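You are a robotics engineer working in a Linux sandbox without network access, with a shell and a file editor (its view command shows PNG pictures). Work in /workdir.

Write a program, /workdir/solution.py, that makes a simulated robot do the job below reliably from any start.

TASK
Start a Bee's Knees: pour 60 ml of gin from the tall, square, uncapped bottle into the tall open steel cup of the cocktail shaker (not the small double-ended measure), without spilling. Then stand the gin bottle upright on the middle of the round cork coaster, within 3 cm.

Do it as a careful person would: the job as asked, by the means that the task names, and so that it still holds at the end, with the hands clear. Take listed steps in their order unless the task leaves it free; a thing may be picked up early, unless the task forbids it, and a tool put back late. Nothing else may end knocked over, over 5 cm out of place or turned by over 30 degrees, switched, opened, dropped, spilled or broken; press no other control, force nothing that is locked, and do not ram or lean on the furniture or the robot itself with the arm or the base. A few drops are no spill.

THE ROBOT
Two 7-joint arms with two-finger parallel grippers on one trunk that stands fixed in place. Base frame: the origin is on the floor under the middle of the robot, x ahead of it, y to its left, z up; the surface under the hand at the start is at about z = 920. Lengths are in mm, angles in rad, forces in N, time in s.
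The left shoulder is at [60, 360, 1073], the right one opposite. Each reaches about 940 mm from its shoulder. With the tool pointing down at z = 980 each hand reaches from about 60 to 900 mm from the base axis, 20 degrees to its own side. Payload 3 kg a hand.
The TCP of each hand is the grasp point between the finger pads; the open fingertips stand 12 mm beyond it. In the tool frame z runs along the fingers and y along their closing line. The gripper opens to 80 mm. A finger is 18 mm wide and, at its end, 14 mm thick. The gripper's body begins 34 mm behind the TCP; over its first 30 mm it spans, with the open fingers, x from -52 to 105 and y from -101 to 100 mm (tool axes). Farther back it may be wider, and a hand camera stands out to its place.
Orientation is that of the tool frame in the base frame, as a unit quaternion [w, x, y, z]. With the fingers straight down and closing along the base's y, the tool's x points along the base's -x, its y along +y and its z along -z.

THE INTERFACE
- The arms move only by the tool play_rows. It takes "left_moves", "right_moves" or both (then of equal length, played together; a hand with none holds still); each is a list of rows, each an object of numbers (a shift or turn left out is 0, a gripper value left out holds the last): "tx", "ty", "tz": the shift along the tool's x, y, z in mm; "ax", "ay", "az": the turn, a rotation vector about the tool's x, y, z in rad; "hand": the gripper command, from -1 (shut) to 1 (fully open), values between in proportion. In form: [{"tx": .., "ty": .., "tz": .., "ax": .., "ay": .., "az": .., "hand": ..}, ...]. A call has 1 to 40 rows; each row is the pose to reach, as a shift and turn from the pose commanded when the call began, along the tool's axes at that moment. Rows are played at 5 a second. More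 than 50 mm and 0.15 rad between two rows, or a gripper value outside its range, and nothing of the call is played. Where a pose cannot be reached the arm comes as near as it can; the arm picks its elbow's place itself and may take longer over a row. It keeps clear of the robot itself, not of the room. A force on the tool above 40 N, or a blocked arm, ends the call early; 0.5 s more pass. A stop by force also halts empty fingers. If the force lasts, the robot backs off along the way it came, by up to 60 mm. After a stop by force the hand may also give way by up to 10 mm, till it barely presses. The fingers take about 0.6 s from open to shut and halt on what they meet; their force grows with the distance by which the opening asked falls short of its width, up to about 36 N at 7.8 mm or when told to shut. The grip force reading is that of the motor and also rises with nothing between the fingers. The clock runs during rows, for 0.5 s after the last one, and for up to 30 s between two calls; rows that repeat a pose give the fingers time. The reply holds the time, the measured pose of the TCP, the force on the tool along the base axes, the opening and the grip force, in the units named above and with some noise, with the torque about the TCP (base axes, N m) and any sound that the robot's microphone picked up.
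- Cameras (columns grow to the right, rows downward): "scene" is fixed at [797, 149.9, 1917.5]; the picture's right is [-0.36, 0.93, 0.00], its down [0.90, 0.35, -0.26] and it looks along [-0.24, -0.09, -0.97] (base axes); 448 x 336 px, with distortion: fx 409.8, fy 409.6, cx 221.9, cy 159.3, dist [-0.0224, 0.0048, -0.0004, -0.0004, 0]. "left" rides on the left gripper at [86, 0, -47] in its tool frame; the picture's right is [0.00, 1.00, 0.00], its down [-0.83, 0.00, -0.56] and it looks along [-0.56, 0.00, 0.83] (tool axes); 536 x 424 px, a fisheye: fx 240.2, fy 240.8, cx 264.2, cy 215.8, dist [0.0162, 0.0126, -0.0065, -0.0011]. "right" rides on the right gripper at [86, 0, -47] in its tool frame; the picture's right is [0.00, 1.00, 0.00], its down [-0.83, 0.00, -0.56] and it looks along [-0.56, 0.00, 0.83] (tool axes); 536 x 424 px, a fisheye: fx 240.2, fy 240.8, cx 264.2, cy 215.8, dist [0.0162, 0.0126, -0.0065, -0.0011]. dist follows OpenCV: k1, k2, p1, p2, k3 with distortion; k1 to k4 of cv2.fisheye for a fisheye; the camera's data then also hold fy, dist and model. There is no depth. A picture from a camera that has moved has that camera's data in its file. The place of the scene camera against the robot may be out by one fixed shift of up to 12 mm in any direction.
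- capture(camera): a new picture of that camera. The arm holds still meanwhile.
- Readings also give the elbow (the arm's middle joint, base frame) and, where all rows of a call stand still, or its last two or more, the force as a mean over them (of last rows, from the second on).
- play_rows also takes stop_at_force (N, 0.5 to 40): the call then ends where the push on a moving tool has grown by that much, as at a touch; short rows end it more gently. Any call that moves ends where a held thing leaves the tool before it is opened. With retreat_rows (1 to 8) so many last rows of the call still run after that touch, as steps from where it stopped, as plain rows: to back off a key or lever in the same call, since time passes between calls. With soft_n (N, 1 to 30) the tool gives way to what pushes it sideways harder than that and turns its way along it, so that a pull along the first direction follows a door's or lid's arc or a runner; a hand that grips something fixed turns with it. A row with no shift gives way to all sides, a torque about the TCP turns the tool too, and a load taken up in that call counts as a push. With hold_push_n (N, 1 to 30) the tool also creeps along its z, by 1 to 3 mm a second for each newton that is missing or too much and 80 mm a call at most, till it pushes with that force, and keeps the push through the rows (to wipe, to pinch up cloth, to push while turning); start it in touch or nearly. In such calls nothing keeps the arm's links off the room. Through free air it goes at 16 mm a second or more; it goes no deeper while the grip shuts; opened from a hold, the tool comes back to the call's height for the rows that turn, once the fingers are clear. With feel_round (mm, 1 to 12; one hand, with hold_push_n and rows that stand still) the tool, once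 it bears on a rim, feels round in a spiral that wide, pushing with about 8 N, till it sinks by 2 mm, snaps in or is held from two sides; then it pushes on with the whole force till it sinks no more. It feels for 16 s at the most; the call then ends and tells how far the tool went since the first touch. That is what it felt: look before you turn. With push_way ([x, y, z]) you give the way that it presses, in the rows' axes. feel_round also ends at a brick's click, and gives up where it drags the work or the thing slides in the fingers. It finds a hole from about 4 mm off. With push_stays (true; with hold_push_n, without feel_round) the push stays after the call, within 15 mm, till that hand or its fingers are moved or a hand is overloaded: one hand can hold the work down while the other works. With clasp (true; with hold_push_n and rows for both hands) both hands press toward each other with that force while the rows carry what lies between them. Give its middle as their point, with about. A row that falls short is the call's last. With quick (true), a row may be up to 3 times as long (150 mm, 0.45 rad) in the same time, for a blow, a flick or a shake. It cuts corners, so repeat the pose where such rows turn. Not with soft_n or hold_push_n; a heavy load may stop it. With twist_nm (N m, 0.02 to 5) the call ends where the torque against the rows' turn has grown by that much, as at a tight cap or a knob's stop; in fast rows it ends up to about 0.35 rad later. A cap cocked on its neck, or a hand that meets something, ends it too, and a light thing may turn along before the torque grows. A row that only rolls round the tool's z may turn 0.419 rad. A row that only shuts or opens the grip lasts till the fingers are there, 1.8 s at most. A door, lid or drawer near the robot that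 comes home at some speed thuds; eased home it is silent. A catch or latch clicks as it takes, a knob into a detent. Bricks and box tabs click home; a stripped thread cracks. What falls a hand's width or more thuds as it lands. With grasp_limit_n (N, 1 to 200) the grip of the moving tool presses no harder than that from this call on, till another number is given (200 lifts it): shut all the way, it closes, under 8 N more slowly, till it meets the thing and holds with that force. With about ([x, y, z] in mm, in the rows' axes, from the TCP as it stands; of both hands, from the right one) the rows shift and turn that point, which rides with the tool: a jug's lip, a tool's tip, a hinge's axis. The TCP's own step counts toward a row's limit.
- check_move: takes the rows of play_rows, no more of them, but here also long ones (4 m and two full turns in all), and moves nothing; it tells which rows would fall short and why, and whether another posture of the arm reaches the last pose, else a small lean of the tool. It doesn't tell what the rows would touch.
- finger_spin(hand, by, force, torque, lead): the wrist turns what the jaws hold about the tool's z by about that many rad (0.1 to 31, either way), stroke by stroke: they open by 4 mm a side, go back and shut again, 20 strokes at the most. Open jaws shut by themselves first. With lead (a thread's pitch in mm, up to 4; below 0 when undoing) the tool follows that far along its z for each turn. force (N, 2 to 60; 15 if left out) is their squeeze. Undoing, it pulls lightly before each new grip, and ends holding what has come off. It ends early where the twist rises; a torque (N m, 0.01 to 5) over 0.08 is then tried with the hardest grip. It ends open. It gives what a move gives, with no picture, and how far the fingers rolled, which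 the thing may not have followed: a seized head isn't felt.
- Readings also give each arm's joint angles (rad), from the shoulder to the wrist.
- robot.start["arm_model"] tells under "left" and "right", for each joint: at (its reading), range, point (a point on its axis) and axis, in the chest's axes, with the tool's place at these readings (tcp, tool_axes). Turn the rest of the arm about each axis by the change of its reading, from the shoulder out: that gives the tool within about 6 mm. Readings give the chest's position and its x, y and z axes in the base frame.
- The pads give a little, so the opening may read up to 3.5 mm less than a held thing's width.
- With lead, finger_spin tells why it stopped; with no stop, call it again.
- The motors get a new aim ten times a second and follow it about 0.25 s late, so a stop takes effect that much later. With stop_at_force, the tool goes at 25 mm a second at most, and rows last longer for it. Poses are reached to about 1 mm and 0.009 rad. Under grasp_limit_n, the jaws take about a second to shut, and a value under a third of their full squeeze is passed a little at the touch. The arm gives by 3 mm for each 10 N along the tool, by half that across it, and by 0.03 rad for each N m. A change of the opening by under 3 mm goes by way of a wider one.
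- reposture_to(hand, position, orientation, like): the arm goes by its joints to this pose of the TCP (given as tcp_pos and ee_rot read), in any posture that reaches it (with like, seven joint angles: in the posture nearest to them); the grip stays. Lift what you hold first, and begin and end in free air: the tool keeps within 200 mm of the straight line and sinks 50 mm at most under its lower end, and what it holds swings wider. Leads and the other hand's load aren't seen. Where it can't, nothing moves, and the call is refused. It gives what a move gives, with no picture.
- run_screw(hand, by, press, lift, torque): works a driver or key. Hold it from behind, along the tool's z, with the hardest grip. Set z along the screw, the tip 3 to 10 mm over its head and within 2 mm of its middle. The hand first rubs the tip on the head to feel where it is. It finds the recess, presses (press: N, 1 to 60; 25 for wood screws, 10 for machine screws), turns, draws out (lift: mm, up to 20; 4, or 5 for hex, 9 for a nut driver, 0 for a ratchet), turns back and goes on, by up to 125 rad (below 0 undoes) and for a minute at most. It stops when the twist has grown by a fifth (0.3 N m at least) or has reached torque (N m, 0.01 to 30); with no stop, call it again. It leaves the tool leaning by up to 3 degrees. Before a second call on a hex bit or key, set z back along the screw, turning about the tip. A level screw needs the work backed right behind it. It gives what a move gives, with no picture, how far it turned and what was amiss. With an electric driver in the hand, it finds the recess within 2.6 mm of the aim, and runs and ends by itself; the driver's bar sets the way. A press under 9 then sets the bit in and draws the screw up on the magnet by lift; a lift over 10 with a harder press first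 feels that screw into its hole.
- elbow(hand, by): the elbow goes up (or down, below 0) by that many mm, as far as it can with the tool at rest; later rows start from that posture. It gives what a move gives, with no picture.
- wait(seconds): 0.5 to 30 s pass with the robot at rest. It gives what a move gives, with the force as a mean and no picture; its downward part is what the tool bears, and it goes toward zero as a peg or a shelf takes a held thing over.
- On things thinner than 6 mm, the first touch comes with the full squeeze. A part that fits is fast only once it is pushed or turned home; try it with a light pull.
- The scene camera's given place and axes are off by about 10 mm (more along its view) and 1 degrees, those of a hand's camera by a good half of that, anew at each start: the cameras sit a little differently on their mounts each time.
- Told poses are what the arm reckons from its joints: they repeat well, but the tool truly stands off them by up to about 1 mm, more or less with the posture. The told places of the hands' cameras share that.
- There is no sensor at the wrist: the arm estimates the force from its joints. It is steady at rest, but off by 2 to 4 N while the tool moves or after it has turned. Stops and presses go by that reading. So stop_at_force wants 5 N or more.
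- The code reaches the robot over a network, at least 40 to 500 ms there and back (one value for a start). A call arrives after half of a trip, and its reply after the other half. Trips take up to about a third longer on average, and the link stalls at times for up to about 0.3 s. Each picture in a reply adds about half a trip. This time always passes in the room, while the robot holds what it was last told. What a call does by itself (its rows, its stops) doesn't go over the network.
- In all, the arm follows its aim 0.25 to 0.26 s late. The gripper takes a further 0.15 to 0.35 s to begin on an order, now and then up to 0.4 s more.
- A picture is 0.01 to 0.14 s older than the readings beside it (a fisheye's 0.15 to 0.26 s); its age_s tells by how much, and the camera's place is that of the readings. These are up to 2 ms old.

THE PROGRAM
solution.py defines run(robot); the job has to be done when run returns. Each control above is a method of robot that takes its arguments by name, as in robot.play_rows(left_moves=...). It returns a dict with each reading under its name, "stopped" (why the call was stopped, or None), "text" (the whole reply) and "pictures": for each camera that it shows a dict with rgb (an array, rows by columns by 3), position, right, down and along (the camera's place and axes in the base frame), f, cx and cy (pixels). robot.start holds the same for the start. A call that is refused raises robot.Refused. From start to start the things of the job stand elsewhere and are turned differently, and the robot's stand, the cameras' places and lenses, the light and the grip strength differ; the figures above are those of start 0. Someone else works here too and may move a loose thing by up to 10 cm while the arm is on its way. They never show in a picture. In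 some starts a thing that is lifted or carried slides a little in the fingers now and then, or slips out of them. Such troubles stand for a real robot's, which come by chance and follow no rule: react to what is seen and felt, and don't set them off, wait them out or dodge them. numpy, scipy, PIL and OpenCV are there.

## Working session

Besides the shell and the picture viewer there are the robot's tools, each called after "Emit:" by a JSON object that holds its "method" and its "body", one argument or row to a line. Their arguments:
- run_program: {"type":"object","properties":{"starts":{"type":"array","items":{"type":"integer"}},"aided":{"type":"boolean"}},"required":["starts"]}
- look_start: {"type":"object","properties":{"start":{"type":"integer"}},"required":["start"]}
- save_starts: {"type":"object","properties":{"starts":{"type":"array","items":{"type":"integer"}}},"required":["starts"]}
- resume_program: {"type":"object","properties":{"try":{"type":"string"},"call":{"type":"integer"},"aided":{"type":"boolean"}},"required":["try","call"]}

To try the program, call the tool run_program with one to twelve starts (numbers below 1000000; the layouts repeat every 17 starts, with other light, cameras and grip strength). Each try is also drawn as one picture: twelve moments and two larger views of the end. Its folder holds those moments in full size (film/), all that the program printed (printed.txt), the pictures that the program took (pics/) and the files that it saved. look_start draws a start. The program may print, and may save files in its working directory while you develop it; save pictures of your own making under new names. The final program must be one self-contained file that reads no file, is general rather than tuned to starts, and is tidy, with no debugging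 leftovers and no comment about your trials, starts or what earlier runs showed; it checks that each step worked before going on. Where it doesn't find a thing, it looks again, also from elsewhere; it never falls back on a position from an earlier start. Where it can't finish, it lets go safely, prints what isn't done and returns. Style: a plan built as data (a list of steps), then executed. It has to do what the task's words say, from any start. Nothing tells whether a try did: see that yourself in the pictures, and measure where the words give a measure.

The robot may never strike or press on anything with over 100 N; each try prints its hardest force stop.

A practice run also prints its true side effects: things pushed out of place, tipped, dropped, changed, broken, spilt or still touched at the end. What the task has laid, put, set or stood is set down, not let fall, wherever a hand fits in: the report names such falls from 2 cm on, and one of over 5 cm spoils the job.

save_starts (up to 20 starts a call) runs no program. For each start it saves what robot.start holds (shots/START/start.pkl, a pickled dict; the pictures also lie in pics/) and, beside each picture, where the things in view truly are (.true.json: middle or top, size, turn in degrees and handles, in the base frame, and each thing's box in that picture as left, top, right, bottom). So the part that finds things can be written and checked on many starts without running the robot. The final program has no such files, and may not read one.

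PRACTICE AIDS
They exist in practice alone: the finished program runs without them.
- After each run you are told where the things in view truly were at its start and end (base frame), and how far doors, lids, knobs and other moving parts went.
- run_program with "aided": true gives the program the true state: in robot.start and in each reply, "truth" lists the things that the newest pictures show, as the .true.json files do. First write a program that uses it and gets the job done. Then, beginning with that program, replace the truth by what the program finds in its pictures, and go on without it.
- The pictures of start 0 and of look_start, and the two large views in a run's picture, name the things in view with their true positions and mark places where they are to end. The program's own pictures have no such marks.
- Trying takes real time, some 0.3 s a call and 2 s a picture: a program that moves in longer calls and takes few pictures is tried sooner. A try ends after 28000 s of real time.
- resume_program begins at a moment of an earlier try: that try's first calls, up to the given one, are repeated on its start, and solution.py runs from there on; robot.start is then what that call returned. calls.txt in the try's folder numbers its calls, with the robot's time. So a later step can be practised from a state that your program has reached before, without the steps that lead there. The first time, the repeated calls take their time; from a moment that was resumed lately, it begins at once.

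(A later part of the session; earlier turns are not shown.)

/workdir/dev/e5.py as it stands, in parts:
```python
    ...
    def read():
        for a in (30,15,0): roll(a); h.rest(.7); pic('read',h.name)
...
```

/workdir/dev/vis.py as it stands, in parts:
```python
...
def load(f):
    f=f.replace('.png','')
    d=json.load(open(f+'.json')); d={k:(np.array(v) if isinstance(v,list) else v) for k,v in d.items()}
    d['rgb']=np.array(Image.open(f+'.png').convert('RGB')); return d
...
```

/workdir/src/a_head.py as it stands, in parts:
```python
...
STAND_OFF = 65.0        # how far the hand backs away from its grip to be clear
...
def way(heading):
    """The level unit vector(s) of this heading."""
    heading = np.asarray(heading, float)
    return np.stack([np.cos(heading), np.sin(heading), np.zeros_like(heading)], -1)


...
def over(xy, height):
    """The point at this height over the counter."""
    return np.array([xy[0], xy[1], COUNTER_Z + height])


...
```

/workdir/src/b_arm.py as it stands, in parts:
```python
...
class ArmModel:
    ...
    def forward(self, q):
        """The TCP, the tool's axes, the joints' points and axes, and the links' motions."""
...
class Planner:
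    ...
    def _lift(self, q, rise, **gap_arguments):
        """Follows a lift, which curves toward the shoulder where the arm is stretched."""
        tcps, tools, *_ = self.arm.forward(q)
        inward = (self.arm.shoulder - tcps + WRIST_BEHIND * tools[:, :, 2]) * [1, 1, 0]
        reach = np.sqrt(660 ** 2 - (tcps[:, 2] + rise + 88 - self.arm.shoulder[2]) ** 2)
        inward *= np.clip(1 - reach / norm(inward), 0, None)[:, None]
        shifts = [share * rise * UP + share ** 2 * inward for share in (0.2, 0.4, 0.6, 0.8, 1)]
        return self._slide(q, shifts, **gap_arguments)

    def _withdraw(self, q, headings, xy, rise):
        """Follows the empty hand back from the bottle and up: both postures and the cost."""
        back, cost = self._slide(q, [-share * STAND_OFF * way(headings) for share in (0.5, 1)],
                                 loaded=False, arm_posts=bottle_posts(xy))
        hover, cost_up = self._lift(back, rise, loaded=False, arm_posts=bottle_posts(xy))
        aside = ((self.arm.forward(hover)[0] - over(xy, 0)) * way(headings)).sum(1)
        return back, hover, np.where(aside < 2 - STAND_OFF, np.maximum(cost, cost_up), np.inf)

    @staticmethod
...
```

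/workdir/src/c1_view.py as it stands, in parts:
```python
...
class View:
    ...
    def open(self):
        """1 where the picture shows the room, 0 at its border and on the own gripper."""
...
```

```bash
cd /workdir; cat src/c1_view.py src/c2_shape.py src/c3_find.py
```

```text
# ---------------------------------------------------------------- pictures

CAMERA_IN_TOOL = np.array([86.0, 0.0, -47.0])
CAMERA_AXES_IN_TOOL = np.array([[0, -0.827, -0.562], [1, 0, 0], [0, -0.562, 0.827]])
# The outline of an open finger's white side, which faces the camera, in the tool frame.
FINGER_OUTLINE = np.array([(9.5, 48.8, -4.5), (9.5, 48.8, 10), (9.5, 54, 10), (9.5, 54, -4.5),
                           (9.5, 66, -21.5), (9.5, 66, -28.5)])
WORK_AREA = ((100.0, 1180.0), (-675.0, 675.0))
BOTTLE_AREA = ((180.0, 1100.0), (-520.0, 520.0))


def blur(image, sigma):
    return cv2.GaussianBlur(image, (0, 0), sigma)


def lookup(image, pixels):
    """The image's values at these pixels (an array of any shape by 2), zero outside it."""
    flat = pixels.reshape(-1, 2).astype(np.float32)
    padded = np.zeros((-(-len(flat) // 1024) * 1024, 2), np.float32)
    padded[:len(flat)] = flat
    values = cv2.remap(image, padded.reshape(-1, 1024, 2), None, cv2.INTER_LINEAR)
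    return values.reshape(len(padded), -1)[:len(flat)].reshape(pixels.shape[:-1] + image.shape[2:])


def lattice(*values):
    """All combinations of these values, one in each row."""
    return np.stack(np.meshgrid(*values, indexing="ij"), -1).reshape(-1, len(values))


def climb(score, start, steps, halvings):
    """The top of score (a function of many rows at once) near start, and its height."""
    moves = lattice(*[(0, -step, step) if step else (0,) for step in steps])
    best = np.array(start, float)
    for _ in range(12 + 3 * halvings):
        scores = score(best + moves)
        best = best + moves[scores.argmax()]
        if scores.argmax() == 0:
            if not halvings:
                break
            moves, halvings = moves / 2, halvings - 1
    return best, scores.max()


def counter_grid(step, height=0.0, area=WORK_AREA):
    x, y = np.meshgrid(np.arange(*area[0], step), np.arange(*area[1], step), indexing="ij")
    return np.stack([x, y, np.full_like(x, COUNTER_Z + height)], -1)


def edge_field(tones):
    """For each pixel, the doubled angle of the gradient as a vector, near 1 long at an edge."""
    du = cv2.Scharr(tones, cv2.CV_32F, 1, 0, scale=1 / 32)
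    dv = cv2.Scharr(tones, cv2.CV_32F, 0, 1, scale=1 / 32)
    uu, vv, uv = (cv2.transform(a * b, np.full((1, 3), 1 / 3))
                  for a, b in ((du, du), (dv, dv), (du, dv)))
    energy = uu + vv
    return np.dstack([uu - vv, 2 * uv]) / (energy + 0.7 * blur(energy, 3) + 0.006)[..., None]


class View:
    """A picture with its camera. A mount is the camera's true turn and shift off the told."""

    def __init__(self, camera, picture, mount=np.zeros(6)):
        self.camera, self.picture = camera, picture
        self.fisheye = picture["model"] == "fisheye"
        self.told_axes = np.column_stack([picture[key] for key in ("right", "down", "along")])
        self.rgb = np.asarray(picture["rgb"], np.float32)
        self.tones = np.sqrt(self.rgb + 4)
        self.remount(mount)

    def remount(self, mount):
        self.mount = mount
        self.axes = self.told_axes @ turn(mount[:3])
        self.position = self.picture["position"] + self.told_axes @ mount[3:]
        self._open, self._edges = None, {}

    def project(self, points):
        lens, k = self.picture, self.picture["dist"]
        x, y, z = np.moveaxis((points - self.position) @ self.axes, -1, 0)
        if self.fisheye:
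            radius = np.hypot(x, y) + 1e-9
            angle = np.minimum(np.arctan2(radius, z), 1.5)
            scale = angle * np.polyval([*k[::-1], 1], angle ** 2) / radius
            u, v = x * scale, y * scale
        else:
            a, b = x / np.maximum(z, 1), y / np.maximum(z, 1)
            r2 = a * a + b * b
            scale = np.polyval([k[4], k[1], k[0], 1], np.minimum(r2, 1))
            u = a * scale + 2 * k[2] * a * b + k[3] * (r2 + 2 * a * a)
            v = b * scale + 2 * k[3] * a * b + k[2] * (r2 + 2 * b * b)
        return np.stack([lens["f"] * u + lens["cx"], lens["fy"] * v + lens["cy"]], -1)

    def rays(self, pixels):
        """Unit rays through these pixels, in the camera's axes."""
        lens, k = self.picture, self.picture["dist"]
        flat = (pixels - [lens["cx"], lens["cy"]]) / [lens["f"], lens["fy"]]
        bent = norm(flat)[..., None] + 1e-9
        terms = [*k[::-1], 1] if self.fisheye else [k[4], k[1], k[0], 1]
        radius = bent
        for _ in range(6):
            radius = bent / np.polyval(terms, np.minimum(radius, 1.4) ** 2)
        angle = radius if self.fisheye else np.arctan(radius)
        return np.concatenate([flat / bent * np.sin(angle), np.cos(angle)], -1)

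    @property
    def open(self):
        """1 where the picture shows the room, 0 at its border and on the own gripper."""
        if self._open is None:
            mask = np.zeros(self.rgb.shape[:2], bool)
            mask[3:-3, 3:-3] = True
            if self.fisheye:
                rays = self.rays(np.indices(mask.shape)[::-1].transpose(1, 2, 0))
                mask &= rays[..., 2] > np.cos(1.08)
                rays = rays @ (CAMERA_AXES_IN_TOOL @ turn(self.mount[:3])).T
                eye = CAMERA_IN_TOOL + CAMERA_AXES_IN_TOOL @ self.mount[3:]
                rays /= np.maximum(-rays[..., :1], 1e-3)
                mask &= (eye + (eye[0] - 25) * rays)[..., 2] > -31
                for x in (-10, 12):
                    _, y, z = np.moveaxis(eye + (eye[0] - x) * rays, -1, 0)
                    mask &= (z > 16) | (np.abs(y) < 35) | (np.abs(y) > np.minimum(78, 68 - z))
            self._open = mask.astype(np.float32)
        return self._open

    def sees(self, points):
        return lookup(self.open, self.project(points))

    def edges(self, sigma):
        """The picture's edge field, spread over sigma pixels."""
        if sigma not in self._edges:
            field = edge_field(blur(self.tones, 0.6)) * self.open[..., None]
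            self._edges[sigma] = blur(field, sigma) * max(1, sigma / 1.2) ** 0.7
        return self._edges[sigma]

    def support(self, points, tangents, sigma):
        """How well the picture shows an edge along each tangent, from -1 to 1."""
        pixels = self.project(points)
        du, dv = np.moveaxis(self.project(points + tangents) - pixels, -1, 0)
        field = lookup(self.edges(sigma), pixels)
        return ((field[..., 0] * (dv * dv - du * du) - field[..., 1] * 2 * du * dv)
                / (du * du + dv * dv + 1e-9))


def counter_matches(views):
    """Spots of the counter's pattern that two views share, as (view, view, ray, ray)."""
    step, half, search = 2.5, 14, 11
    grid = counter_grid(step)
    plans = []
    for view in views:
        pixels = view.project(grid)
        plan = np.log(lookup(blur(view.rgb.mean(2), 0.6), pixels) + 10)
        plan = blur(plan, 1.2) - blur(plan, 6)
        offset = view.position - grid
        usable = lookup(view.open, pixels) * (offset[..., 2] > 0.55 * norm(offset))
        plans.append((plan / np.sqrt(blur(plan ** 2, 6) + 1e-3),
                      ndimage.minimum_filter(usable, 2 * half + 9) > 0.5))
    reach = half + search
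    spots = list(itertools.product(*(range(reach, size - reach, 18) for size in grid.shape[:2])))
    matches = []
    for (a, (plan_a, usable_a)), (b, (plan_b, usable_b)) in itertools.combinations(
            enumerate(plans), 2):
        pairs = []
        for i, j in spots:
            if not (usable_a[i, j] and usable_b[i, j]):
                continue
            fit = cv2.matchTemplate(plan_b[i - reach:i + reach + 1, j - reach:j + reach + 1],
                                    plan_a[i - half:i + half + 1, j - half:j + half + 1],
                                    cv2.TM_CCOEFF_NORMED)
            peak = lone_peak(fit)
            if peak is not None:
                pairs.append((grid[i, j], grid[i, j] + np.r_[step * (peak - search), 0]))
        if pairs:
            rays = [view.rays(view.project(points))
                    for view, points in zip((views[a], views[b]), np.swapaxes(pairs, 0, 1))]
            matches += [(a, b, *pair) for pair in zip(*rays)]
    return matches


def lone_peak(fit):
    """The place of a correlation's peak, to a fraction of a cell, if it is high and alone."""
    i, j = np.unravel_index(fit.argmax(), fit.shape)
    if fit[i, j] < 0.6 or not (0 < i < fit.shape[0] - 1 and 0 < j < fit.shape[1] - 1):
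        return None
    rest = fit.copy()
    rest[max(i - 3, 0):i + 4, max(j - 3, 0):j + 4] = -1
    if rest.max() > fit[i, j] - 0.15:
        return None
    near = fit[i - 1:i + 2, j - 1:j + 2].astype(float)
    mixed = (near[2, 2] + near[0, 0] - near[0, 2] - near[2, 0]) / 4
    curve = [[np.diff(near[:, 1], 2)[0], mixed], [mixed, np.diff(near[1], 2)[0]]]
    slope = [(near[2, 1] - near[0, 1]) / 2, (near[1, 2] - near[1, 0]) / 2]
    return np.array([i, j]) - np.clip(np.linalg.pinv(curve) @ slope, -1, 1)


def finger_middle(views):
    """The middle between a hand's open fingers in its camera's axes, as told and as seen."""
    lens = View(views[0].camera, {**views[0].picture, "position": np.zeros(3),
                                  **dict(zip(("right", "down", "along"), np.eye(3)))})
    darkest = np.min([view.tones.mean(2) for view in views], 0)
    points = np.linspace(FINGER_OUTLINE[:-1], FINGER_OUTLINE[1:], 8)[1:-1]
    inward = np.cross(np.diff(FINGER_OUTLINE, axis=0), [1, 0, 0])
    inward /= norm(inward)[:, None]

    def in_camera(points):
        return (np.reshape(points, (-1, 3)) - CAMERA_IN_TOOL) @ CAMERA_AXES_IN_TOOL

    def tone(points, shifts, depth):
        both = in_camera([points, points * [1, -1, 1]])
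        return lookup(blur(darkest, 1.5 * depth), lens.project(both - shifts[:, None])).mean(1)

    def contrast(shifts, depth=0.7):
        return (tone(points + depth * inward, shifts, depth)
                - tone(points - depth * inward, shifts, depth))

    shifts = lattice(*[np.arange(-24, 25, 2.0)] * 3)
    shift, height = climb(contrast, shifts[contrast(shifts, 2.0).argmax()], (1, 1, 1), 4)
    if height < 1:
        raise Trouble(f"the {lens.camera} camera does not show its fingers")
    told = in_camera(FINGER_OUTLINE[3] * [1, 0, 1])[0]
    return told, told - shift


def calibrate(views):
    """The cameras' mounts that fit the fingers and the counter's pattern, and its spots."""
    cameras = sorted({view.camera for view in views})
    matches = counter_matches(views)
    if len(matches) < 40:
        raise Trouble("the cameras could not be calibrated on the counter")
    first, second, first_rays, second_rays = map(np.array, zip(*matches))
    fingers = {index: finger_middle([view for view in views if view.camera == camera])
               for index, camera in enumerate(cameras) if camera != "scene"}
    camera_of = np.array([cameras.index(view.camera) for view in views])
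    told_axes = np.array([view.told_axes for view in views])
    told_places = np.array([view.picture["position"] for view in views])
    spread = np.array([0.01, 0.01, 0.01, 5, 5, 5])

    def spots(mounts):
        axes = told_axes @ turn(mounts[camera_of, :3])
        places = told_places + np.einsum("nij,nj->ni", told_axes, mounts[camera_of, 3:])
        for index, rays in ((first, first_rays), (second, second_rays)):
            rays = np.einsum("nij,nj->ni", axes[index], rays)
            yield places[index, :2] + rays[:, :2] * (COUNTER_Z - places[index, 2:]) / rays[:, 2:]

    def misfit(scaled):
        mounts = scaled.reshape(-1, 6) * spread
        misses = [50 * (turn(mounts[index, :3]) @ seen + mounts[index, 3:] - told)
                  for index, (told, seen) in fingers.items()]
        apart = np.subtract(*spots(mounts))
        apart = np.sign(apart) * tolerance * np.sqrt(np.log1p((apart / tolerance) ** 2))
        return np.r_[apart.ravel(), np.ravel(misses), 0.3 * scaled]

    scaled = np.zeros(6 * len(cameras))
    for tolerance in (8.0, 3.0, 1.0):
        scaled = optimize.least_squares(misfit, scaled, ftol=1e-5).x
    mounts = scaled.reshape(-1, 6) * spread
    here, there = spots(mounts)
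    calibrate.res = norm(here - there)  # DEV
    return dict(zip(cameras, mounts)), here[norm(here - there) < 2.5]


# ---------------------------------------------------------------- the bottle's shape

# Height, half width and squareness (a superellipse's power) of the bottle's sections.
BOTTLE_SECTIONS = np.array([
    (0, 38, 6), (185, 38, 6), (195, 37.8, 6), (205, 36.9, 5.6), (215, 35.1, 4.7), (225, 32.3, 3.4),
    (235, 27.4, 2.6), (243, 21.3, 2.2), (250, 16.4, 2.05), (256, 14.8, 2), (264, 14.4, 2),
    (304, 14.4, 2)])


def section(heights, angles, inset=0.0):
    """Points of the glass, or this far inside it, from the middle of the bottle's foot."""
    half, power = np.moveaxis(interpolate.pchip_interpolate(
        BOTTLE_SECTIONS[:, 0], BOTTLE_SECTIONS[:, 1:], heights), -1, 0)
    reach = (np.abs(np.cos(angles)) ** power + np.abs(np.sin(angles)) ** power) ** (-1 / power)
    return way(angles) * ((half - inset) * reach)[..., None] + heights[..., None] * UP


class Glass:
    """The bottle's outer surface at some heights."""

    def __init__(self, heights):
        heights, angles = np.meshgrid(heights, np.radians(np.arange(0, 360, 3)), indexing="ij")
        self.points = section(heights, angles)
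        normals = np.cross(section(heights, angles + 1e-3) - self.points,
                           section(heights + 0.1, angles) - self.points)
        self.normals = normals / norm(normals)[..., None]

    def outline(self, eye, foot, axes):
        """Points, normals and tangents of the outline seen from eye, for a bottle so placed."""
        facing = (((eye - foot) @ axes - self.points) * self.normals).sum(-1)
        ring, spot = np.nonzero(facing * np.roll(facing, 1, 1) < 0)
        share = (facing[ring, spot] / (facing[ring, spot] - facing[ring, spot - 1]))[:, None]
        points, normals = (((1 - share) * values[ring, spot] + share * values[ring, spot - 1])
                           @ axes.T for values in (self.points, self.normals))
        tangents = np.cross(normals, foot + points - eye)
        return foot + points, normals, tangents / norm(tangents)[:, None]


# ---------------------------------------------------------------- finding things

RING_ANGLES = np.radians(np.arange(0, 360, 10))
WHOLE_GLASS = Glass(np.r_[np.arange(15, 180, 8.0), np.arange(180, 282, 5.0)])


def level_edges(views, grid):
    """The views' edge fields laid on one level grid and averaged, as complex numbers."""
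    total, weights = 0, 1
    for view in views:
        pixels = view.project(grid)
        distance = norm(view.position - grid)
        weight = (cv2.erode(lookup(view.open, pixels), np.ones((5, 5)))
                  * np.clip(((view.position[2] - grid[..., 2]) / distance - 0.3) / 0.4, 0, 1)
                  * np.minimum(1, 2 * view.picture["f"] / distance))
        total = total + weight * (edge_field(blur(lookup(view.tones, pixels), 0.6)) @ [1, 1j])
        weights = weights + weight
    return (total / weights).astype(np.complex64)


def ring_support(views, rings, sigma=0.8):
    """How well most views show each level ring (x, y, radius, height)."""
    x, y, radius, height = rings.T
    points = (np.column_stack([x, y, COUNTER_Z + height])[:, None]
              + radius[:, None, None] * way(RING_ANGLES))
    tangents = way(RING_ANGLES + np.pi / 2)
    supports = np.sort([view.support(points, tangents, sigma).mean(1) for view in views], 0)
    seen = sum(view.sees(points).mean(1) for view in views)
    return supports[:-2].sum(0) / np.maximum(seen - 2, 3)


def find_rings(views):
    """Level rings, as rims of round things are: rows of x, y, radius, height and support."""
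    step, radii = 2.5, np.arange(14, 95, 2.5)
    x, y = np.meshgrid(*(fft.fftfreq(size, 1 / (size * step))
                         for size in counter_grid(step).shape[:2]), indexing="ij")
    off = np.hypot(x, y) - radii[:, None, None]
    narrow, wide = (np.exp(-0.5 * (off / width) ** 2) for width in (1.5, 7.0))
    kernels = narrow / narrow.sum((1, 2), keepdims=True) - wide / wide.sum((1, 2), keepdims=True) / 2
    kernels = fft.fft2(kernels * np.exp(-2j * np.arctan2(x, y))).astype(np.complex64)
    kernels *= np.minimum(1, radii / 40)[:, None, None] ** 0.3
    candidates = []
    for height in np.arange(6, 215, 7.0):
        grid = counter_grid(step, height)
        votes = fft.ifft2(kernels * fft.fft2(level_edges(views, grid))).real
        best = votes.max(0)
        for i, j in np.argwhere((best > 0.09) & (best == ndimage.maximum_filter(best, 9))):
            candidates.append((*grid[i, j, :2], radii[votes[:, i, j].argmax()], height))
    rings = np.reshape(candidates, (-1, 4))
    return np.column_stack([rings, ring_support(views, rings)])


def bottle_support(views, poses, floor, sigma):
    """How well the views show the outline of a bottle standing at each (x, y, yaw)."""
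    total, weights = np.zeros(len(poses)), 40.0
    foot = over(poses[:, :2].mean(0), floor)
    shifts = np.c_[poses[:, :2] - foot[:2], np.zeros(len(poses))][:, None]
    yaws = np.unique(poses[:, 2])
    for view, yaw in itertools.product(views, yaws):
        points, normals, tangents = WHOLE_GLASS.outline(view.position, foot, turn(yaw * UP))
        rays = points - view.position
        pixel = norm(rays)[:, None] / view.picture["f"]
        weight = view.sees(points) * np.minimum(1, 2 * norm(rays[:, :2]) / norm(rays) / pixel[:, 0])
        points = points + shifts[poses[:, 2] == yaw]
        outside = points + (2 + sigma) * pixel * normals
        total[poses[:, 2] == yaw] += (view.support(points, tangents, sigma)
                                      - 0.6 * view.support(outside, tangents, sigma)) @ weight
        weights += weight.sum() / len(yaws)
    return total / weights


def fit_bottle(views, xy, floor):
    """The pose (x, y, yaw) near xy that fits the views best, and its support."""
    poses = lattice(*(np.arange(-6, 7, 3) + value for value in xy), np.radians(range(0, 90, 15)))
    start = poses[bottle_support(views, poses, floor, 1.5).argmax()]
    return climb(partial(bottle_support, views, floor=floor, sigma=1.0), start, (1.6, 1.6, 0.08), 3)


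def bottle_candidates(views):
    """Places where the views show two upright edges about a bottle's width apart."""
    grid = counter_grid(6.0, area=BOTTLE_AREA)
    total, weights = 0, 1
    for view in views:
        rays = grid + 100 * UP - view.position
        aside = 44 * np.cross(rays, UP) / norm(rays[..., :2])[..., None]
        weight = np.minimum(1, 2 * view.picture["f"] * norm(rays[..., :2]) / norm(rays) ** 2)
        sides = [np.mean([view.support(grid + side * aside + height * UP, UP, 2.0)
                          for height in range(20, 200, 25)], 0) for side in (-1, 1)]
        total = total + weight * (np.minimum(*sides) + 0.3 * np.maximum(*sides))
        weights = weights + weight * view.sees(grid + 100 * UP)
    score = total / weights
    score -= blur(score, 5)
    peaks = score == ndimage.maximum_filter(score, 7)
    return grid[peaks][np.argsort(-score[peaks])[:8], :2]
```

```bash
cd /workdir; cat src/c4_held.py src/d_hand.py; cat dev/shim.py dev/mk.sh dev/e5.py dev/env.py
```

```text
# ---------------------------------------------------------------- the bottle in the hand

SHOULDER = Glass(np.arange(170, 283, 1.0))
BOTTLE_IN_TOOL = np.array([[0.0, 0, 1], [0, -1, 0], [1, 0, 0]])


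def tool_of(view):
    """The TCP and the tool's axes when a hand's camera took this picture."""
    tool = view.told_axes @ CAMERA_AXES_IN_TOOL.T
    return view.picture["position"] - tool @ CAMERA_IN_TOOL, tool


def seat_support(views, seats, sigma):
    """How well the hand's views show the bottle with its foot at each place in the tool frame."""
    total, weights = 0, 30.0 * len(views)
    middle = seats.mean(0)
    for view in views:
        tcp, tool = tool_of(view)
        points, normals, tangents = SHOULDER.outline(view.position, tcp + tool @ middle,
                                                     tool @ BOTTLE_IN_TOOL)
        pixel = norm(points - view.position)[:, None] / view.picture["f"]
        weight = view.sees(points) * view.sees(points + 2 * tool[:, 0])
        points = points + ((seats - middle) @ tool.T)[:, None]
        for share, offset in ((0.7, 0), (0.15, -1.5), (0.15, -3), (-1, (1.5 + 2 * sigma) * pixel)):
            total = total + share * view.support(points + offset * normals, tangents, sigma) @ weight
        weights += weight.sum()
    return total / weights


def find_seat(views):
    """Where the held bottle's foot is in the tool frame, and how well the views show that."""
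    layers = [lattice([-height], (-1, 0, 1), GRIP_SHORT + np.arange(-7, 7.1))
              for height in np.arange(GRIP_HEIGHT - 12, GRIP_HEIGHT + 60)]
    rough = np.concatenate([seat_support(views, layer, 2.5) for layer in layers])
    return climb(partial(seat_support, views, sigma=1.0), np.vstack(layers)[rough.argmax()],
                 (0.4, 0.4, 0.4), 2)


def level_support(views, seat, levels):
    """How well each view shows the gin's far edge at each of these heights over the foot."""
    supports = []
    wall = section(np.zeros(61), np.radians(np.linspace(-55, 55, 61)), WALL)
    for view in views:
        tcp, tool = tool_of(view)
        axes = tool @ BOTTLE_IN_TOOL
        edge = (wall - np.outer(wall @ axes[2] / axes[2, 2], UP)) @ axes.T
        points = tcp + tool @ seat + edge + levels[:, None, None] * axes[:, 2]
        supports.append(view.support(points, 0.3 * np.gradient(edge, axis=0), 1.0).mean(1))
    return np.array(supports)


# ---------------------------------------------------------------- moving

ROW_KEYS = ("tx", "ty", "tz", "ax", "ay", "az")


class Link:
    """The robot, with its newest readings."""

    def __init__(self, robot):
        self.robot = robot
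        self.readings = dict(robot.start)

    def call(self, control, **arguments):
        try:
            reply = getattr(self.robot, control)(**arguments)
        except self.robot.Refused as refusal:
            raise Trouble(f"{control} was refused: {refusal}") from refusal
        self.readings.update(reply)
        return reply

    def picture(self, camera):
        return self.call("capture", camera=camera)["pictures"][camera]


class Hand:
    """One arm with its gripper."""

    def __init__(self, link, name):
        self.link, self.name = link, name
        self.model = ArmModel(link.readings["arm_model"][name],
                              np.array(link.readings["chest position"]))

    def reading(self, key):
        return np.array(self.link.readings[f"{self.name}_{key}"])

    @property
    def q(self):
        return self.reading("joint angles")

    @property
    def tcp(self):
        return self.reading("tcp_pos")

    @property
    def tool(self):
        return Rotation.from_quat(np.roll(self.reading("ee_rot"), -1)).as_matrix()

    def row(self, tcp, tool):
        change = np.r_[(tcp - self.tcp) @ self.tool, rotvec_of(self.tool.T @ tool)]
        return dict(zip(ROW_KEYS, change.tolist()))

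    def play(self, rows, **options):
        """Plays the rows and tells why they were stopped, if they were."""
        return self.link.call("play_rows", **{f"{self.name}_moves": rows}, **options)["stopped"]

    def slide(self, tcp, tool=None, step=25.0, step_turn=0.1, **options):
        """Moves the tool to a pose; a move that rises or sinks goes aside near its top."""
        twist = np.zeros(3) if tool is None else rotvec_of(self.tool.T @ tool)
        shift = tcp - self.tcp
        count = int(min(39, max(norm(shift) / step, norm(twist) / step_turn))) + 1
        rows = []
        for share in np.arange(1, count + 1) / count:
            aside = share
            if abs(shift[2]) > 60:
                aside = share ** 2 if shift[2] > 0 else 1 - (1 - share) ** 2
            rows.append(self.row(self.tcp + shift * [aside, aside, share],
                                 self.tool @ turn(share * twist)))
        return self.play(rows, **options)

    def move(self, tcp, tool=None, **options):
        """A slide that has to arrive."""
        stopped = self.slide(tcp, tool, **options)
        if stopped or norm(self.tcp - tcp) > 8:
            raise Trouble(f"the {self.name} hand did not arrive: {stopped or 'out of reach'}")

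    def take_posture(self, q):
        tcp, tool = self.model.pose(q)
        reply = self.link.call(
            "reposture_to", hand=self.name, position=tcp.tolist(), like=q.tolist(),
            orientation=np.roll(Rotation.from_matrix(tool).as_quat(), 1).tolist())
        if reply["stopped"] or norm(self.tcp - tcp) > 12:
            raise Trouble(f"the {self.name} arm did not take its posture: {reply['stopped']}")

    def follow(self, path):
        """Goes along postures, in stretches that are short and nearly straight."""
        here = 0
        while here < len(path) - 1:
            end = here + 1
            while end + 1 < len(path):
                stretch = path[here:end + 2]
                bow = np.abs(stretch - np.linspace(stretch[0], stretch[-1], len(stretch))).max()
                if bow > 0.04 or np.abs(stretch[-1] - stretch[0]).max() > 1.0:
                    break
                end += 1
            self.take_posture(path[end])
            here = end

    def grip(self, command):
        self.play([{"hand": command}] * 3)

    def rest(self, seconds):
        """Waits, and gives the load that the tool bears, in N."""
        self.link.call("wait", seconds=seconds)
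        return -self.reading("mean force")[2]


import pickle
CL=np.array([(506,-206,45,1038),(435,-305,45,1038),(565,285,26,1037),(703,260,44,993),(690,450,80,1005),(570,-470,70,980),(900,730,35,1120),(705,-795,35,1120),(720,650,45,1070)],float)
LID={808:(703,360,1),368:(547,-260,-1),674:(703,260,1),736:(697,-410,-1),631:(647,-360,-1),787:(653,260,1),407:(653,260,1),515:(703,260,1),837:(897,-310,-1),820:(703,310,1),518:(753,260,1),519:(653,260,1),477:(703,260,1),498:(547,-260,-1),564:(547,-360,-1),888:(797,-360,-1),719:(703,260,1)}
def clutter(s):
    x,y,f=LID[int(s)]; c=CL.copy(); c[:,:2]=(c[:,:2]-[703,260])*f+[x,y]; return c
class Rec:
    def __init__(s,robot):
        s._r=robot; s.start=robot.start; s.Refused=robot.Refused; s.T={}; s.log=[]; s.note('start',{},robot.start)
    def note(s,n,kw,r):
        for t in r.get('truth') or []: s.T[t['name']]=t
        d={k:v for k,v in r.items() if k!='pictures'}; d['pictures']={c:{k:v for k,v in p.items() if k!='rgb'} for c,p in r.get('pictures',{}).items()}
        s.log.append((n,kw,d))
    def __getattr__(s,n):
        def f(**kw):
            r=getattr(s._r,n)(**kw); s.note(n,kw,r); return r
        return f
    def save(s): pickle.dump(s.log,open('log.pkl','wb'))
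np.set_printoptions(linewidth=200,suppress=True,precision=3)
#!/bin/sh
cd /workdir; for f in src/*.py; do cat $f; done > solution.py; for f in "$@"; do cat dev/$f >> solution.py; done
def run(robot):
    robot=Rec(robot)
    try: go(robot)
    except Trouble as e: print('TROUBLE',e)
    finally: robot.save()
PARK=np.array([-0.43,-0.23,-0.21,1.17,0.24,2.18,-1.46])
LOOKS=np.array([[0.06,-0.14,0.19,1.33,0.31,2.32,0.67],[0.02,0.37,0.39,1.,-0.35,1.22,-2.77],[0.08,0.07,0.25,1.16,-0.19,1.98,-1.22]])
def go(robot):
    link=Link(robot); H=[Hand(link,'left'),Hand(link,'right')]; T=robot.T
    def pic(tag,*cams):
        for c in cams: link.picture(c); robot.log[-1][1]['tag']=tag
    for h in H: h.follow(np.linspace(h.q,PARK,40))
    for h in H:
        for q in [*LOOKS[[0,2,1]],PARK]: h.follow(np.linspace(h.q,q,40)); h.rest(.5); pic('survey',h.name)
    pic('survey','scene')
    b=T['gin bottle']; cup=T['cocktail shaker']['centre']; co=T['coaster']['centre']; cl=clutter(b['centre'][0])
    best=[]
    for h,o in (H,H[::-1]):
        P=Planner(h.model,o.model,PARK,cl)
        ch,cost=P.chain([P.stands(b['centre'],0,np.radians(b['yaw'])+np.arange(4)*np.pi/2,cup,120),P.pours(cup),P.stands(co,6,np.radians(np.arange(-180,180,12)),cup,24)])
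        best.append((cost,ch,h,P))
    cost,ch,h,P=min(best,key=lambda t:t[0])
    if ch is None: print('no plan'); return
    g,p,c=ch
    print(h.name,'face',round(np.degrees(g.heading)-b['yaw'])%360,'roll',p.roll)
    ALL=('left','right','scene')
    inh=lambda: (np.array(T['gin bottle']['centre'])-h.tcp)@h.tool
    def moved(n,p):
        if norm(np.array(T[n]['centre'])-p)>2: print('MOVED',n,p,T[n]['centre']); return True
    h.follow(P.travel(h.q,g.back,[cup_post(cup)]+bottle_posts(b['centre']))); h.rest(.5); pic('back',*ALL)
    if moved('gin bottle',b['centre']) or moved('cocktail shaker',cup): return
    h.move(*h.model.pose(g.at),step=5); h.rest(.5); pic('in',h.name)
    h.grip(-1); f0=h.rest(.5); pic('shut',h.name)
    h.move(h.tcp+25*UP,step=5); f1=h.rest(.5); pic('raised',h.name)
    print('load',round(f1-f0,1),h.reading('width'),h.reading('grip_force'))
    if inh()[0]<-20: print('SLIP',inh()); return
    h.move(*h.model.pose(g.lifted),step=10); pic('lifted',h.name)
    if inh()[0]<-25: print('SLIP',inh()); return
    h.follow(P.carry(h.q,p.lifted)); h.rest(.5); pic('carried',*ALL)
    if moved('cocktail shaker',cup): return
    h.move(*h.model.pose(p.at)); h.take_posture(p.at)
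    roll=lambda a: h.take_posture(p.at+P.wrist_roll()*p.roll*np.radians(a))
    tilt=lambda: np.degrees(np.arccos(h.tool[2,0]))
    def read():
        for a in (30,15,0): roll(a); h.rest(.7); pic('read',h.name)
    read(); pic('station',*ALL)
    for th in (84,85,85,85.5):
        if inh()[0]<-22: print('SLID',inh()); break
        roll(76); a=tilt(); d=float(np.radians(th-a)*p.roll)
        h.play([{'az':d*s} for s in (.5,1,1,1,1,1,1,.4,-.2,-.6)]); robot.log[-1][1]['tag']=('pour',th,a)
        read()
    h.move(*h.model.pose(p.lifted))
    h.follow(P.carry(h.q,c.lifted)); h.rest(.5); pic('over',*ALL)
    if moved('coaster',co): return
    t,R=h.model.pose(c.at); t=t-(inh()[0]+7)*UP
    h.move(t+15*UP,R); h.slide(t-5*UP,step=2,stop_at_force=6); h.grip(1); h.move(*h.model.pose(c.back),step=10); h.rest(.5); pic('end',*ALL)
import glob,pickle,time,sys,os
import vis
from mont import mont
from PIL import Image
for f in sorted(glob.glob('/workdir/src/*.py')): exec(compile(open(f).read(),f,'exec'))
np.set_printoptions(linewidth=200,suppress=True,precision=2)
def loadv(f,mounts=None):
    cam=f.split('_')[-1][:-4]; v=View(cam,vis.load(f),*([mounts[cam]] if mounts else [])); v.file=f; return v
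def survey(run,cal=True):
    views=[loadv(f) for f in sorted(glob.glob(run+'/pics/*.png'))][:12]
    views=[v for v in views if not v.file.endswith('000_scene.png')]
    if cal:
        f='/workdir/dev/cache_'+os.path.basename(run)+'.pkl'
        if not os.path.exists(f): pickle.dump(calibrate(views),open(f,'wb'))
        m=pickle.load(open(f,'rb'))
        for v in views: v.remount(m[v.camera])
    return views
def startof(run): return int(run.rstrip('/').split('start')[-1])
def u8(a): return np.clip(a,0,255).astype(np.uint8)
from base import qmat
class Run:
    def __init__(s,name):
        s.dir=name if '/' in name else '/workdir/runs/'+name; s.name=os.path.basename(s.dir); s.log=pickle.load(open(s.dir+'/log.pkl','rb')); s.pics=[]; R={}; T={}
        files=sorted(f for f in glob.glob(s.dir+'/pics/*.png') if '/000_' not in f); k=0
        for i,(n,kw,r) in enumerate(s.log):
            R={**R,**r}; T={**T,**{t['name']:t for t in r.get('truth') or []}}
            if n=='capture':
                assert files[k].endswith(kw['camera']+'.png')
                s.pics.append(dict(i=i,file=files[k],tag=kw.get('tag'),cam=kw['camera'],R=R,T=T)); k+=1
        f='/workdir/dev/cache_'+s.name+'.pkl'; s.mounts=None
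        if not os.path.exists(f): pickle.dump(calibrate(s.views('survey')[:9]),open(f,'wb'))
        s.mounts,s.spots=pickle.load(open(f,'rb'))
        h=[p['cam'] for p in s.pics if p['tag'] in('in','shut')]; s.hand=h[0] if h else None
    def views(s,tag,cam=None):
        out=[]
        for p in s.pics:
            if p['tag'] in tag.split() and cam in (None,p['cam']):
                v=loadv(p['file'],s.mounts); v.T=p['T']; v.R=p['R']; v.i=p['i']; v.tag=p['tag']; out.append(v)
                if v.camera!='scene': v.tcp=np.array(v.R[v.camera+'_tcp_pos']); v.tool=qmat(v.R[v.camera+'_ee_rot'])
        return out
def runs(*pats): return [Run(d) for p in pats for d in sorted(glob.glob('/workdir/runs/'+p+'*'))]
def draw(v,pts,scale=1,col=(255,0,0),im=None,gain=1.):
    if im is None: im=cv2.resize(u8(v.rgb*gain),None,fx=scale,fy=scale,interpolation=cv2.INTER_CUBIC)
    for p in ((v.project(np.reshape(pts,(-1,3)))+.5)*scale-.5).round().astype(int):
        if 0<=p[0]<im.shape[1] and 0<=p[1]<im.shape[0]: im[p[1],p[0]]=col
    return im
```

```bash
cd /workdir; cat dev/t23.py dev/t20.py dev/t4.py dev/t24.py dev/mont.py; python -c "
import json
for t in json.load(open('shots/0/pics/000_scene.true.json')): print(t)
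" 2>&1 | cut -c1-260 | head -40; ls shots/0 shots/0/pics
```

```text
from env import *
exec(open('shim.py').read())
out=pickle.load(open('rings.pkl','rb'))
K={'glass':([(44,112),(44,94),(35,2)],[0,1],[]),'coupe':([(44,118),(39,92),(36,2)],[0,1],[]),'jig':([(25,118),(22,0)],[2],[(25,118),(9,55),(22,0)]),'lid':([(17,72),(41,26),(44,6)],[3],[]),'cup':([(41.5,150),(30,0)],[4],[(42,150),(30,0)])}
def sup(V,k,xy):
    s=[ring_support(V,np.c_[xy,np.tile(r,(len(xy),1))]) for r in k[0]]
    if k[2]:
        P=np.array(k[2],float); pts=np.linspace(P[:-1],P[1:],10)[1:-1]; tg=np.broadcast_to(np.diff(P,axis=0)/100,pts.shape).reshape(-1,2); pts=pts.reshape(-1,2)
        foot=np.c_[xy,np.full(len(xy),920.)][:,None]; S=[];W=0
        for v in V:
            ray=foot+70*UP-v.position; a=np.cross(ray,UP); w=np.minimum(1,2*norm(a)/norm(ray))[:,0]; a/=norm(a)[...,None]
            S.append(w*np.mean([v.support(foot+sd*a*pts[:,:1]+UP*pts[:,1:],sd*a*tg[:,:1]+UP*tg[:,1:],.8).mean(1) for sd in (-1,1)],0)); W=W+w*v.sees(foot+70*UP)[:,0]
        s.append(np.sum(S,0)/np.maximum(W,3))
    return np.array(s)
for n,(F,T) in out.items():
    V=Run(n).views('survey'); C=np.vstack([clutter(T['gin bottle']['centre'][0])[:4,:2],T['cocktail shaker']['centre'][:2],T['gin bottle']['centre'][:2]]); s=''
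    for name,k in K.items():
        f=F[(np.abs(F[:,2:4]-k[0][0])<[5,12]).all(1)]
        R=np.array([np.r_[climb(lambda xy:sup(V,k,xy).mean(0),c[:2],(1,1),1)] for c in f]); D=norm(R[:,None,:2]-C)
        s+=name+' '+','.join('%.0f'%(100*R[D[:,j]<14,2].max(initial=0)) for j in k[1])+' /%.0f'%(100*R[D.min(1)>40,2].max(initial=0))
        if k[2]: s+=str((sup(V,k,C[k[1]])[:,0]*100).round())
        if name=='cup': s+=str(R[R[:,2].argmax(),:2]-C[4])+' %.0f'%(100*R[D[:,4]>40,2].max(initial=0))
        s+=' | '
    print(n[-2:],s)
from env import *
out={}
for r in runs('008','009'):
    V=r.views('survey'); T=V[-1].T; t=time.time(); out[r.name]=find_rings(V),T; t1=time.time()
    C=bottle_candidates(V); t2=time.time(); F=[fit_bottle(V,c,0) for c in C]; t3=time.time()
    b=T['gin bottle']; k=np.argmax([f[1] for f in F]); p=F[k][0]
    print(r.name,k,p[:2]-b['centre'][:2],round((np.degrees(p[2])-b['yaw']+45)%90-45,1),np.sort([f[1] for f in F])[::-1][:3],np.diff([t,t1,t2,t3]).round(1))
pickle.dump(out,open('rings.pkl','wb'))
from env import *
exec(open('shim.py').read())
S=pickle.load(open('../shots/0/start.pkl','rb'))
M=[ArmModel(S['arm_model'][n],np.array(S['chest position'])) for n in ('left','right')]
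PARK=np.array([-0.43,-0.23,-0.21,1.17,0.24,2.18,-1.46])
for s in range(17):
    T=vis.truths(s); b=T['gin bottle']; cup=T['cocktail shaker']['centre']; co=T['coaster']['centre']; cl=clutter(b['centre'][0]); out=[]; t=time.time()
    for a,o in (M,M[::-1]):
        P=Planner(a,o,PARK,cl,cup)
        L=[P.stands(b['centre'],0,np.radians(b['yaw'])+np.arange(4)*np.pi/2),P.pours(lambda p:True),P.stands(co,6)]
        ch,cost=P.chain(L)
        A=P.stands(b['centre'],0); ch2,c2=P.chain([A]+L[1:]); sh=None
        if ch2:
            sh=P.shunts(b['centre'],0,b['centre'],(ch2[0].heading-np.radians(b['yaw'])+np.pi/4)%(np.pi/2)-np.pi/4).cost[:1].round(1)
        out.append(f"{[len(l) for l in L]} {cost:.1f} {[round(float(c.cost),1) for c in ch] if ch else ''} any {c2:.1f} {sh}")
    print(s,' | '.join(out),round(time.time()-t,1))
from env import *
L=np.arange(140,205,.1); ims=[]
for r in runs(*sys.argv[1:]):
    V=r.views('read')
    if not V: continue
    print(r.name)
    for k in range(0,len(V)-2,3):
        W=V[k:k+3]; t=time.time(); seat,s=find_seat(W); t=time.time()-t; v=W[-1]
        tr=(np.array(v.T['gin bottle']['centre'])-v.tcp)@v.tool-[152,0,0]
        S=level_support(W,seat,L); m=S.mean(0); one=[find_seat([w]) for w in W]
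        print(' ',seat,seat-tr,'%.2f'%s,np.array([o[0][0] for o in one])-seat[0],'L %.1f'%L[m.argmax()],L[S.argmax(1)],'%.2f/%.2f'%(m.max(),m[np.abs(L-L[m.argmax()])>3].max()))
        if k==3:
            for w in W:
                p,_,_=SHOULDER.outline(w.position,w.tcp+w.tool@seat,w.tool@BOTTLE_IN_TOOL); ax=w.tool@BOTTLE_IN_TOOL
                wall=section(np.zeros(90),np.radians(np.arange(0,360,4.)),WALL); e=(wall-np.outer(wall@ax[2]/ax[2,2],UP))@ax.T+w.tcp+w.tool@seat+L[m.argmax()]*ax[:,2]
                ims.append(draw(w,np.vstack([p,e]),gain=1.4))
print(t)
mont(ims[:9],3)
import sys
from PIL import Image, ImageDraw
def mont(files,cols=3,scale=1.0,out='/workdir/pics/b.png',crop=None):
    ims=[Image.open(f).convert('RGB') if isinstance(f,str) else Image.fromarray(f) for f in files]
    if crop: ims=[i.crop(crop) for i in ims]
    ims=[i.resize((int(i.width*scale),int(i.height*scale)),Image.BICUBIC) for i in ims]
    w=max(i.width for i in ims);h=max(i.height for i in ims)
    M=Image.new('RGB',(w*cols,h*((len(ims)+cols-1)//cols)))
    for i,im in enumerate(ims):
        if isinstance(files[i],str): ImageDraw.Draw(im).text((2,2),files[i][-32:],fill=(255,255,0))
        M.paste(im,(i%cols*w,i//cols*h))
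    M.save(out)
if __name__=='__main__': mont(sys.argv[3:],int(sys.argv[1]),float(sys.argv[2]))
time_s
things
shots/0:
pics
start.pkl

shots/0/pics:
000_left.json
000_left.png
000_left.true.json
000_right.json
000_right.png
000_right.true.json
000_scene.json
000_scene.png
000_scene.true.json
```

View /workdir/runs/009_start39/film.png

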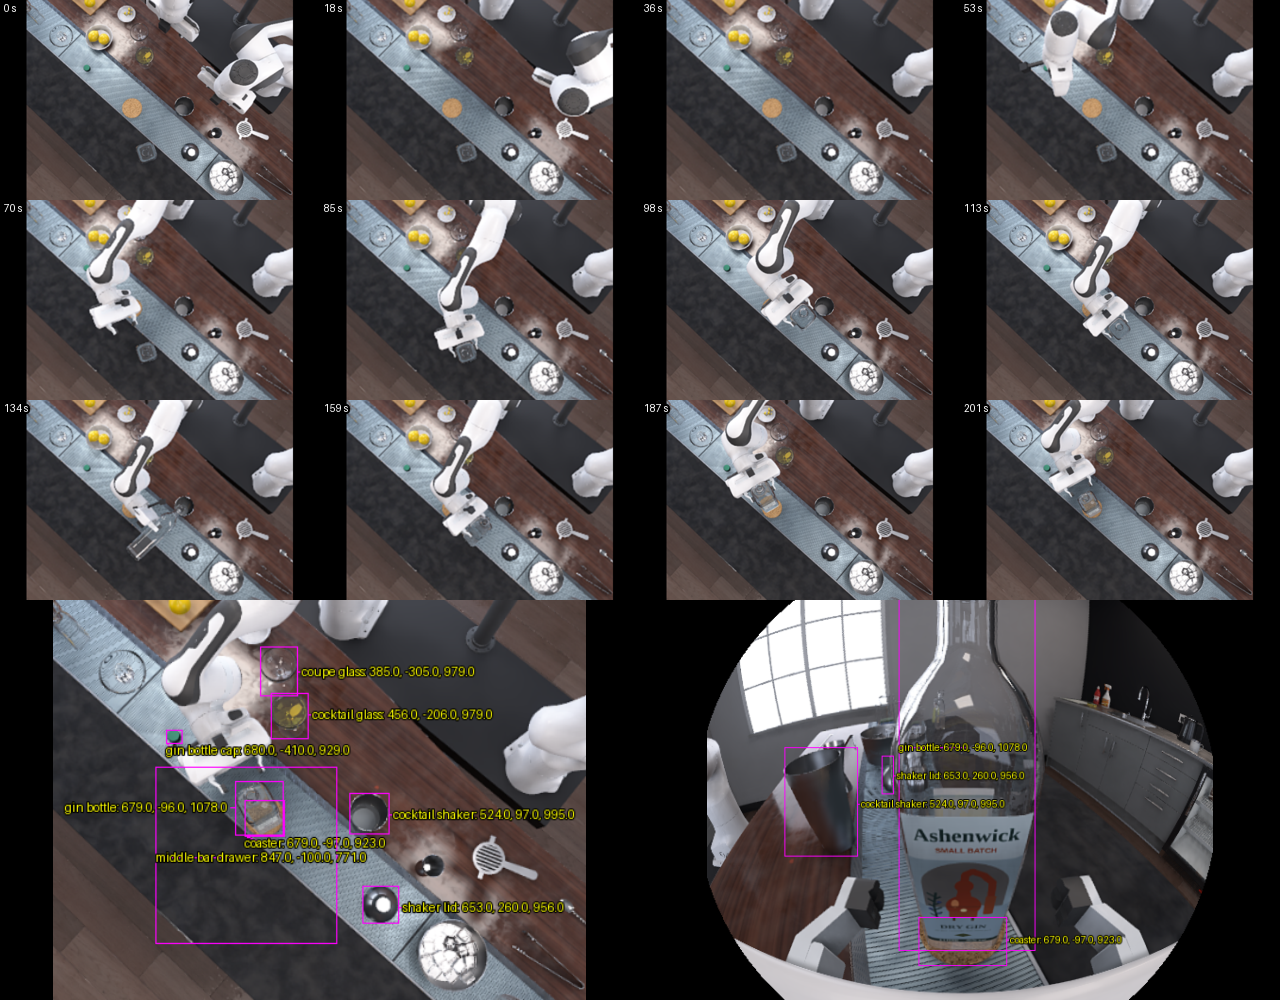

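```bash
cd /workdir; python - <<'E'
import re
p='src/b_arm.py'; s=open(p).read()
s=s.replace("""        reach = np.sqrt(660 ** 2 - (tcps[:, 2] + rise + 88 - self.arm.shoulder[2]) ** 2)
""","""        height = tcps[:, 2] + rise + 88 - self.arm.shoulder[2]
        reach = np.sqrt(np.maximum(660 ** 2 - height ** 2, 0))
""")
s=s.replace("""        aside = ((self.arm.forward(hover)[0] - over(xy, 0)) * way(headings)).sum(1)
        return back, hover, np.where(aside < 2 - STAND_OFF, np.maximum(cost, cost_up), np.inf)
""","""        return back, hover, np.maximum(cost, cost_up)
""")
open(p,'w').write(s)
E
cd dev; python t4.py
```

```text
0 [0, 104, 3] inf  any 9.4 [0.] | [0, 52, 42] inf  any 1.5 [1.3] 1.7
1 [48, 65, 68] 0.5 [0.0, 0.0, 0.0] any 0.4 [0.] | [21, 115, 53] 1.9 [1.8, 0.0, 0.0] any 0.6 [0.] 2.8
2 [0, 61, 0] inf  any inf None | [8, 40, 50] 7.6 [4.2, 1.0, 0.0] any 0.9 [0.] 1.4
3 [69, 78, 82] 2.8 [2.4, 0.0, 0.0] any 0.5 [0.] | [42, 190, 68] 2.4 [2.3, 0.0, 0.0] any 0.1 [0.] 2.1
4 [28, 34, 72] 4.3 [0.0, 2.2, 0.0] any 1.0 [0.] | [25, 83, 44] 0.9 [0.0, 0.0, 0.1] any 0.7 [0.] 2.2
5 [9, 98, 33] 8.1 [2.7, 0.0, 4.0] any 1.1 [0.] | [17, 72, 58] 0.2 [0.0, 0.0, 0.0] any 0.2 [0.] 2.2
6 [62, 42, 0] inf  any inf None | [32, 29, 61] 0.5 [0.0, 0.0, 0.0] any 0.5 [0.] 1.8
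7 [29, 57, 10] 4.1 [0.0, 0.0, 3.3] any 4.1 [0.] | [72, 39, 44] 0.4 [0.0, 0.0, 0.0] any 0.4 [0.] 2.0
8 [0, 72, 106] inf  any 2.6 [] | [0, 114, 70] inf  any 5.5 [0.] 1.6
9 [0, 72, 0] inf  any inf None | [21, 53, 32] 0.2 [0.0, 0.0, 0.0] any 0.2 [0.] 1.3
10 [19, 7, 18] inf  any 2.2 [0.] | [28, 0, 51] inf  any inf None 2.2
11 [21, 68, 8] 3.7 [0.0, 0.0, 3.3] any 1.9 [0.] | [24, 49, 57] 0.2 [0.0, 0.0, 0.0] any 0.2 [0.] 2.1
12 [53, 60, 0] inf  any inf None | [22, 48, 9] inf  any inf None 2.5
13 [15, 127, 56] 1.6 [1.1, 0.0, 0.0] any 1.1 [0.] | [75, 106, 43] 1.4 [1.1, 0.0, 0.1] any 1.3 [0.] 2.7
14 [32, 86, 87] 0.7 [0.0, 0.0, 0.0] any 0.9 [0.] | [70, 169, 48] 1.7 [1.3, 0.0, 0.0] any 0.1 [0.] 2.6
15 [19, 66, 109] 1.4 [1.2, 0.0, 0.0] any 0.4 [0.] | [0, 93, 67] inf  any 0.2 [0.] 1.6
16 [22, 43, 19] inf  any 1.2 [0.] | [52, 34, 55] 4.3 [3.9, 0.0, 0.1] any 0.2 [0.] 2.1
```

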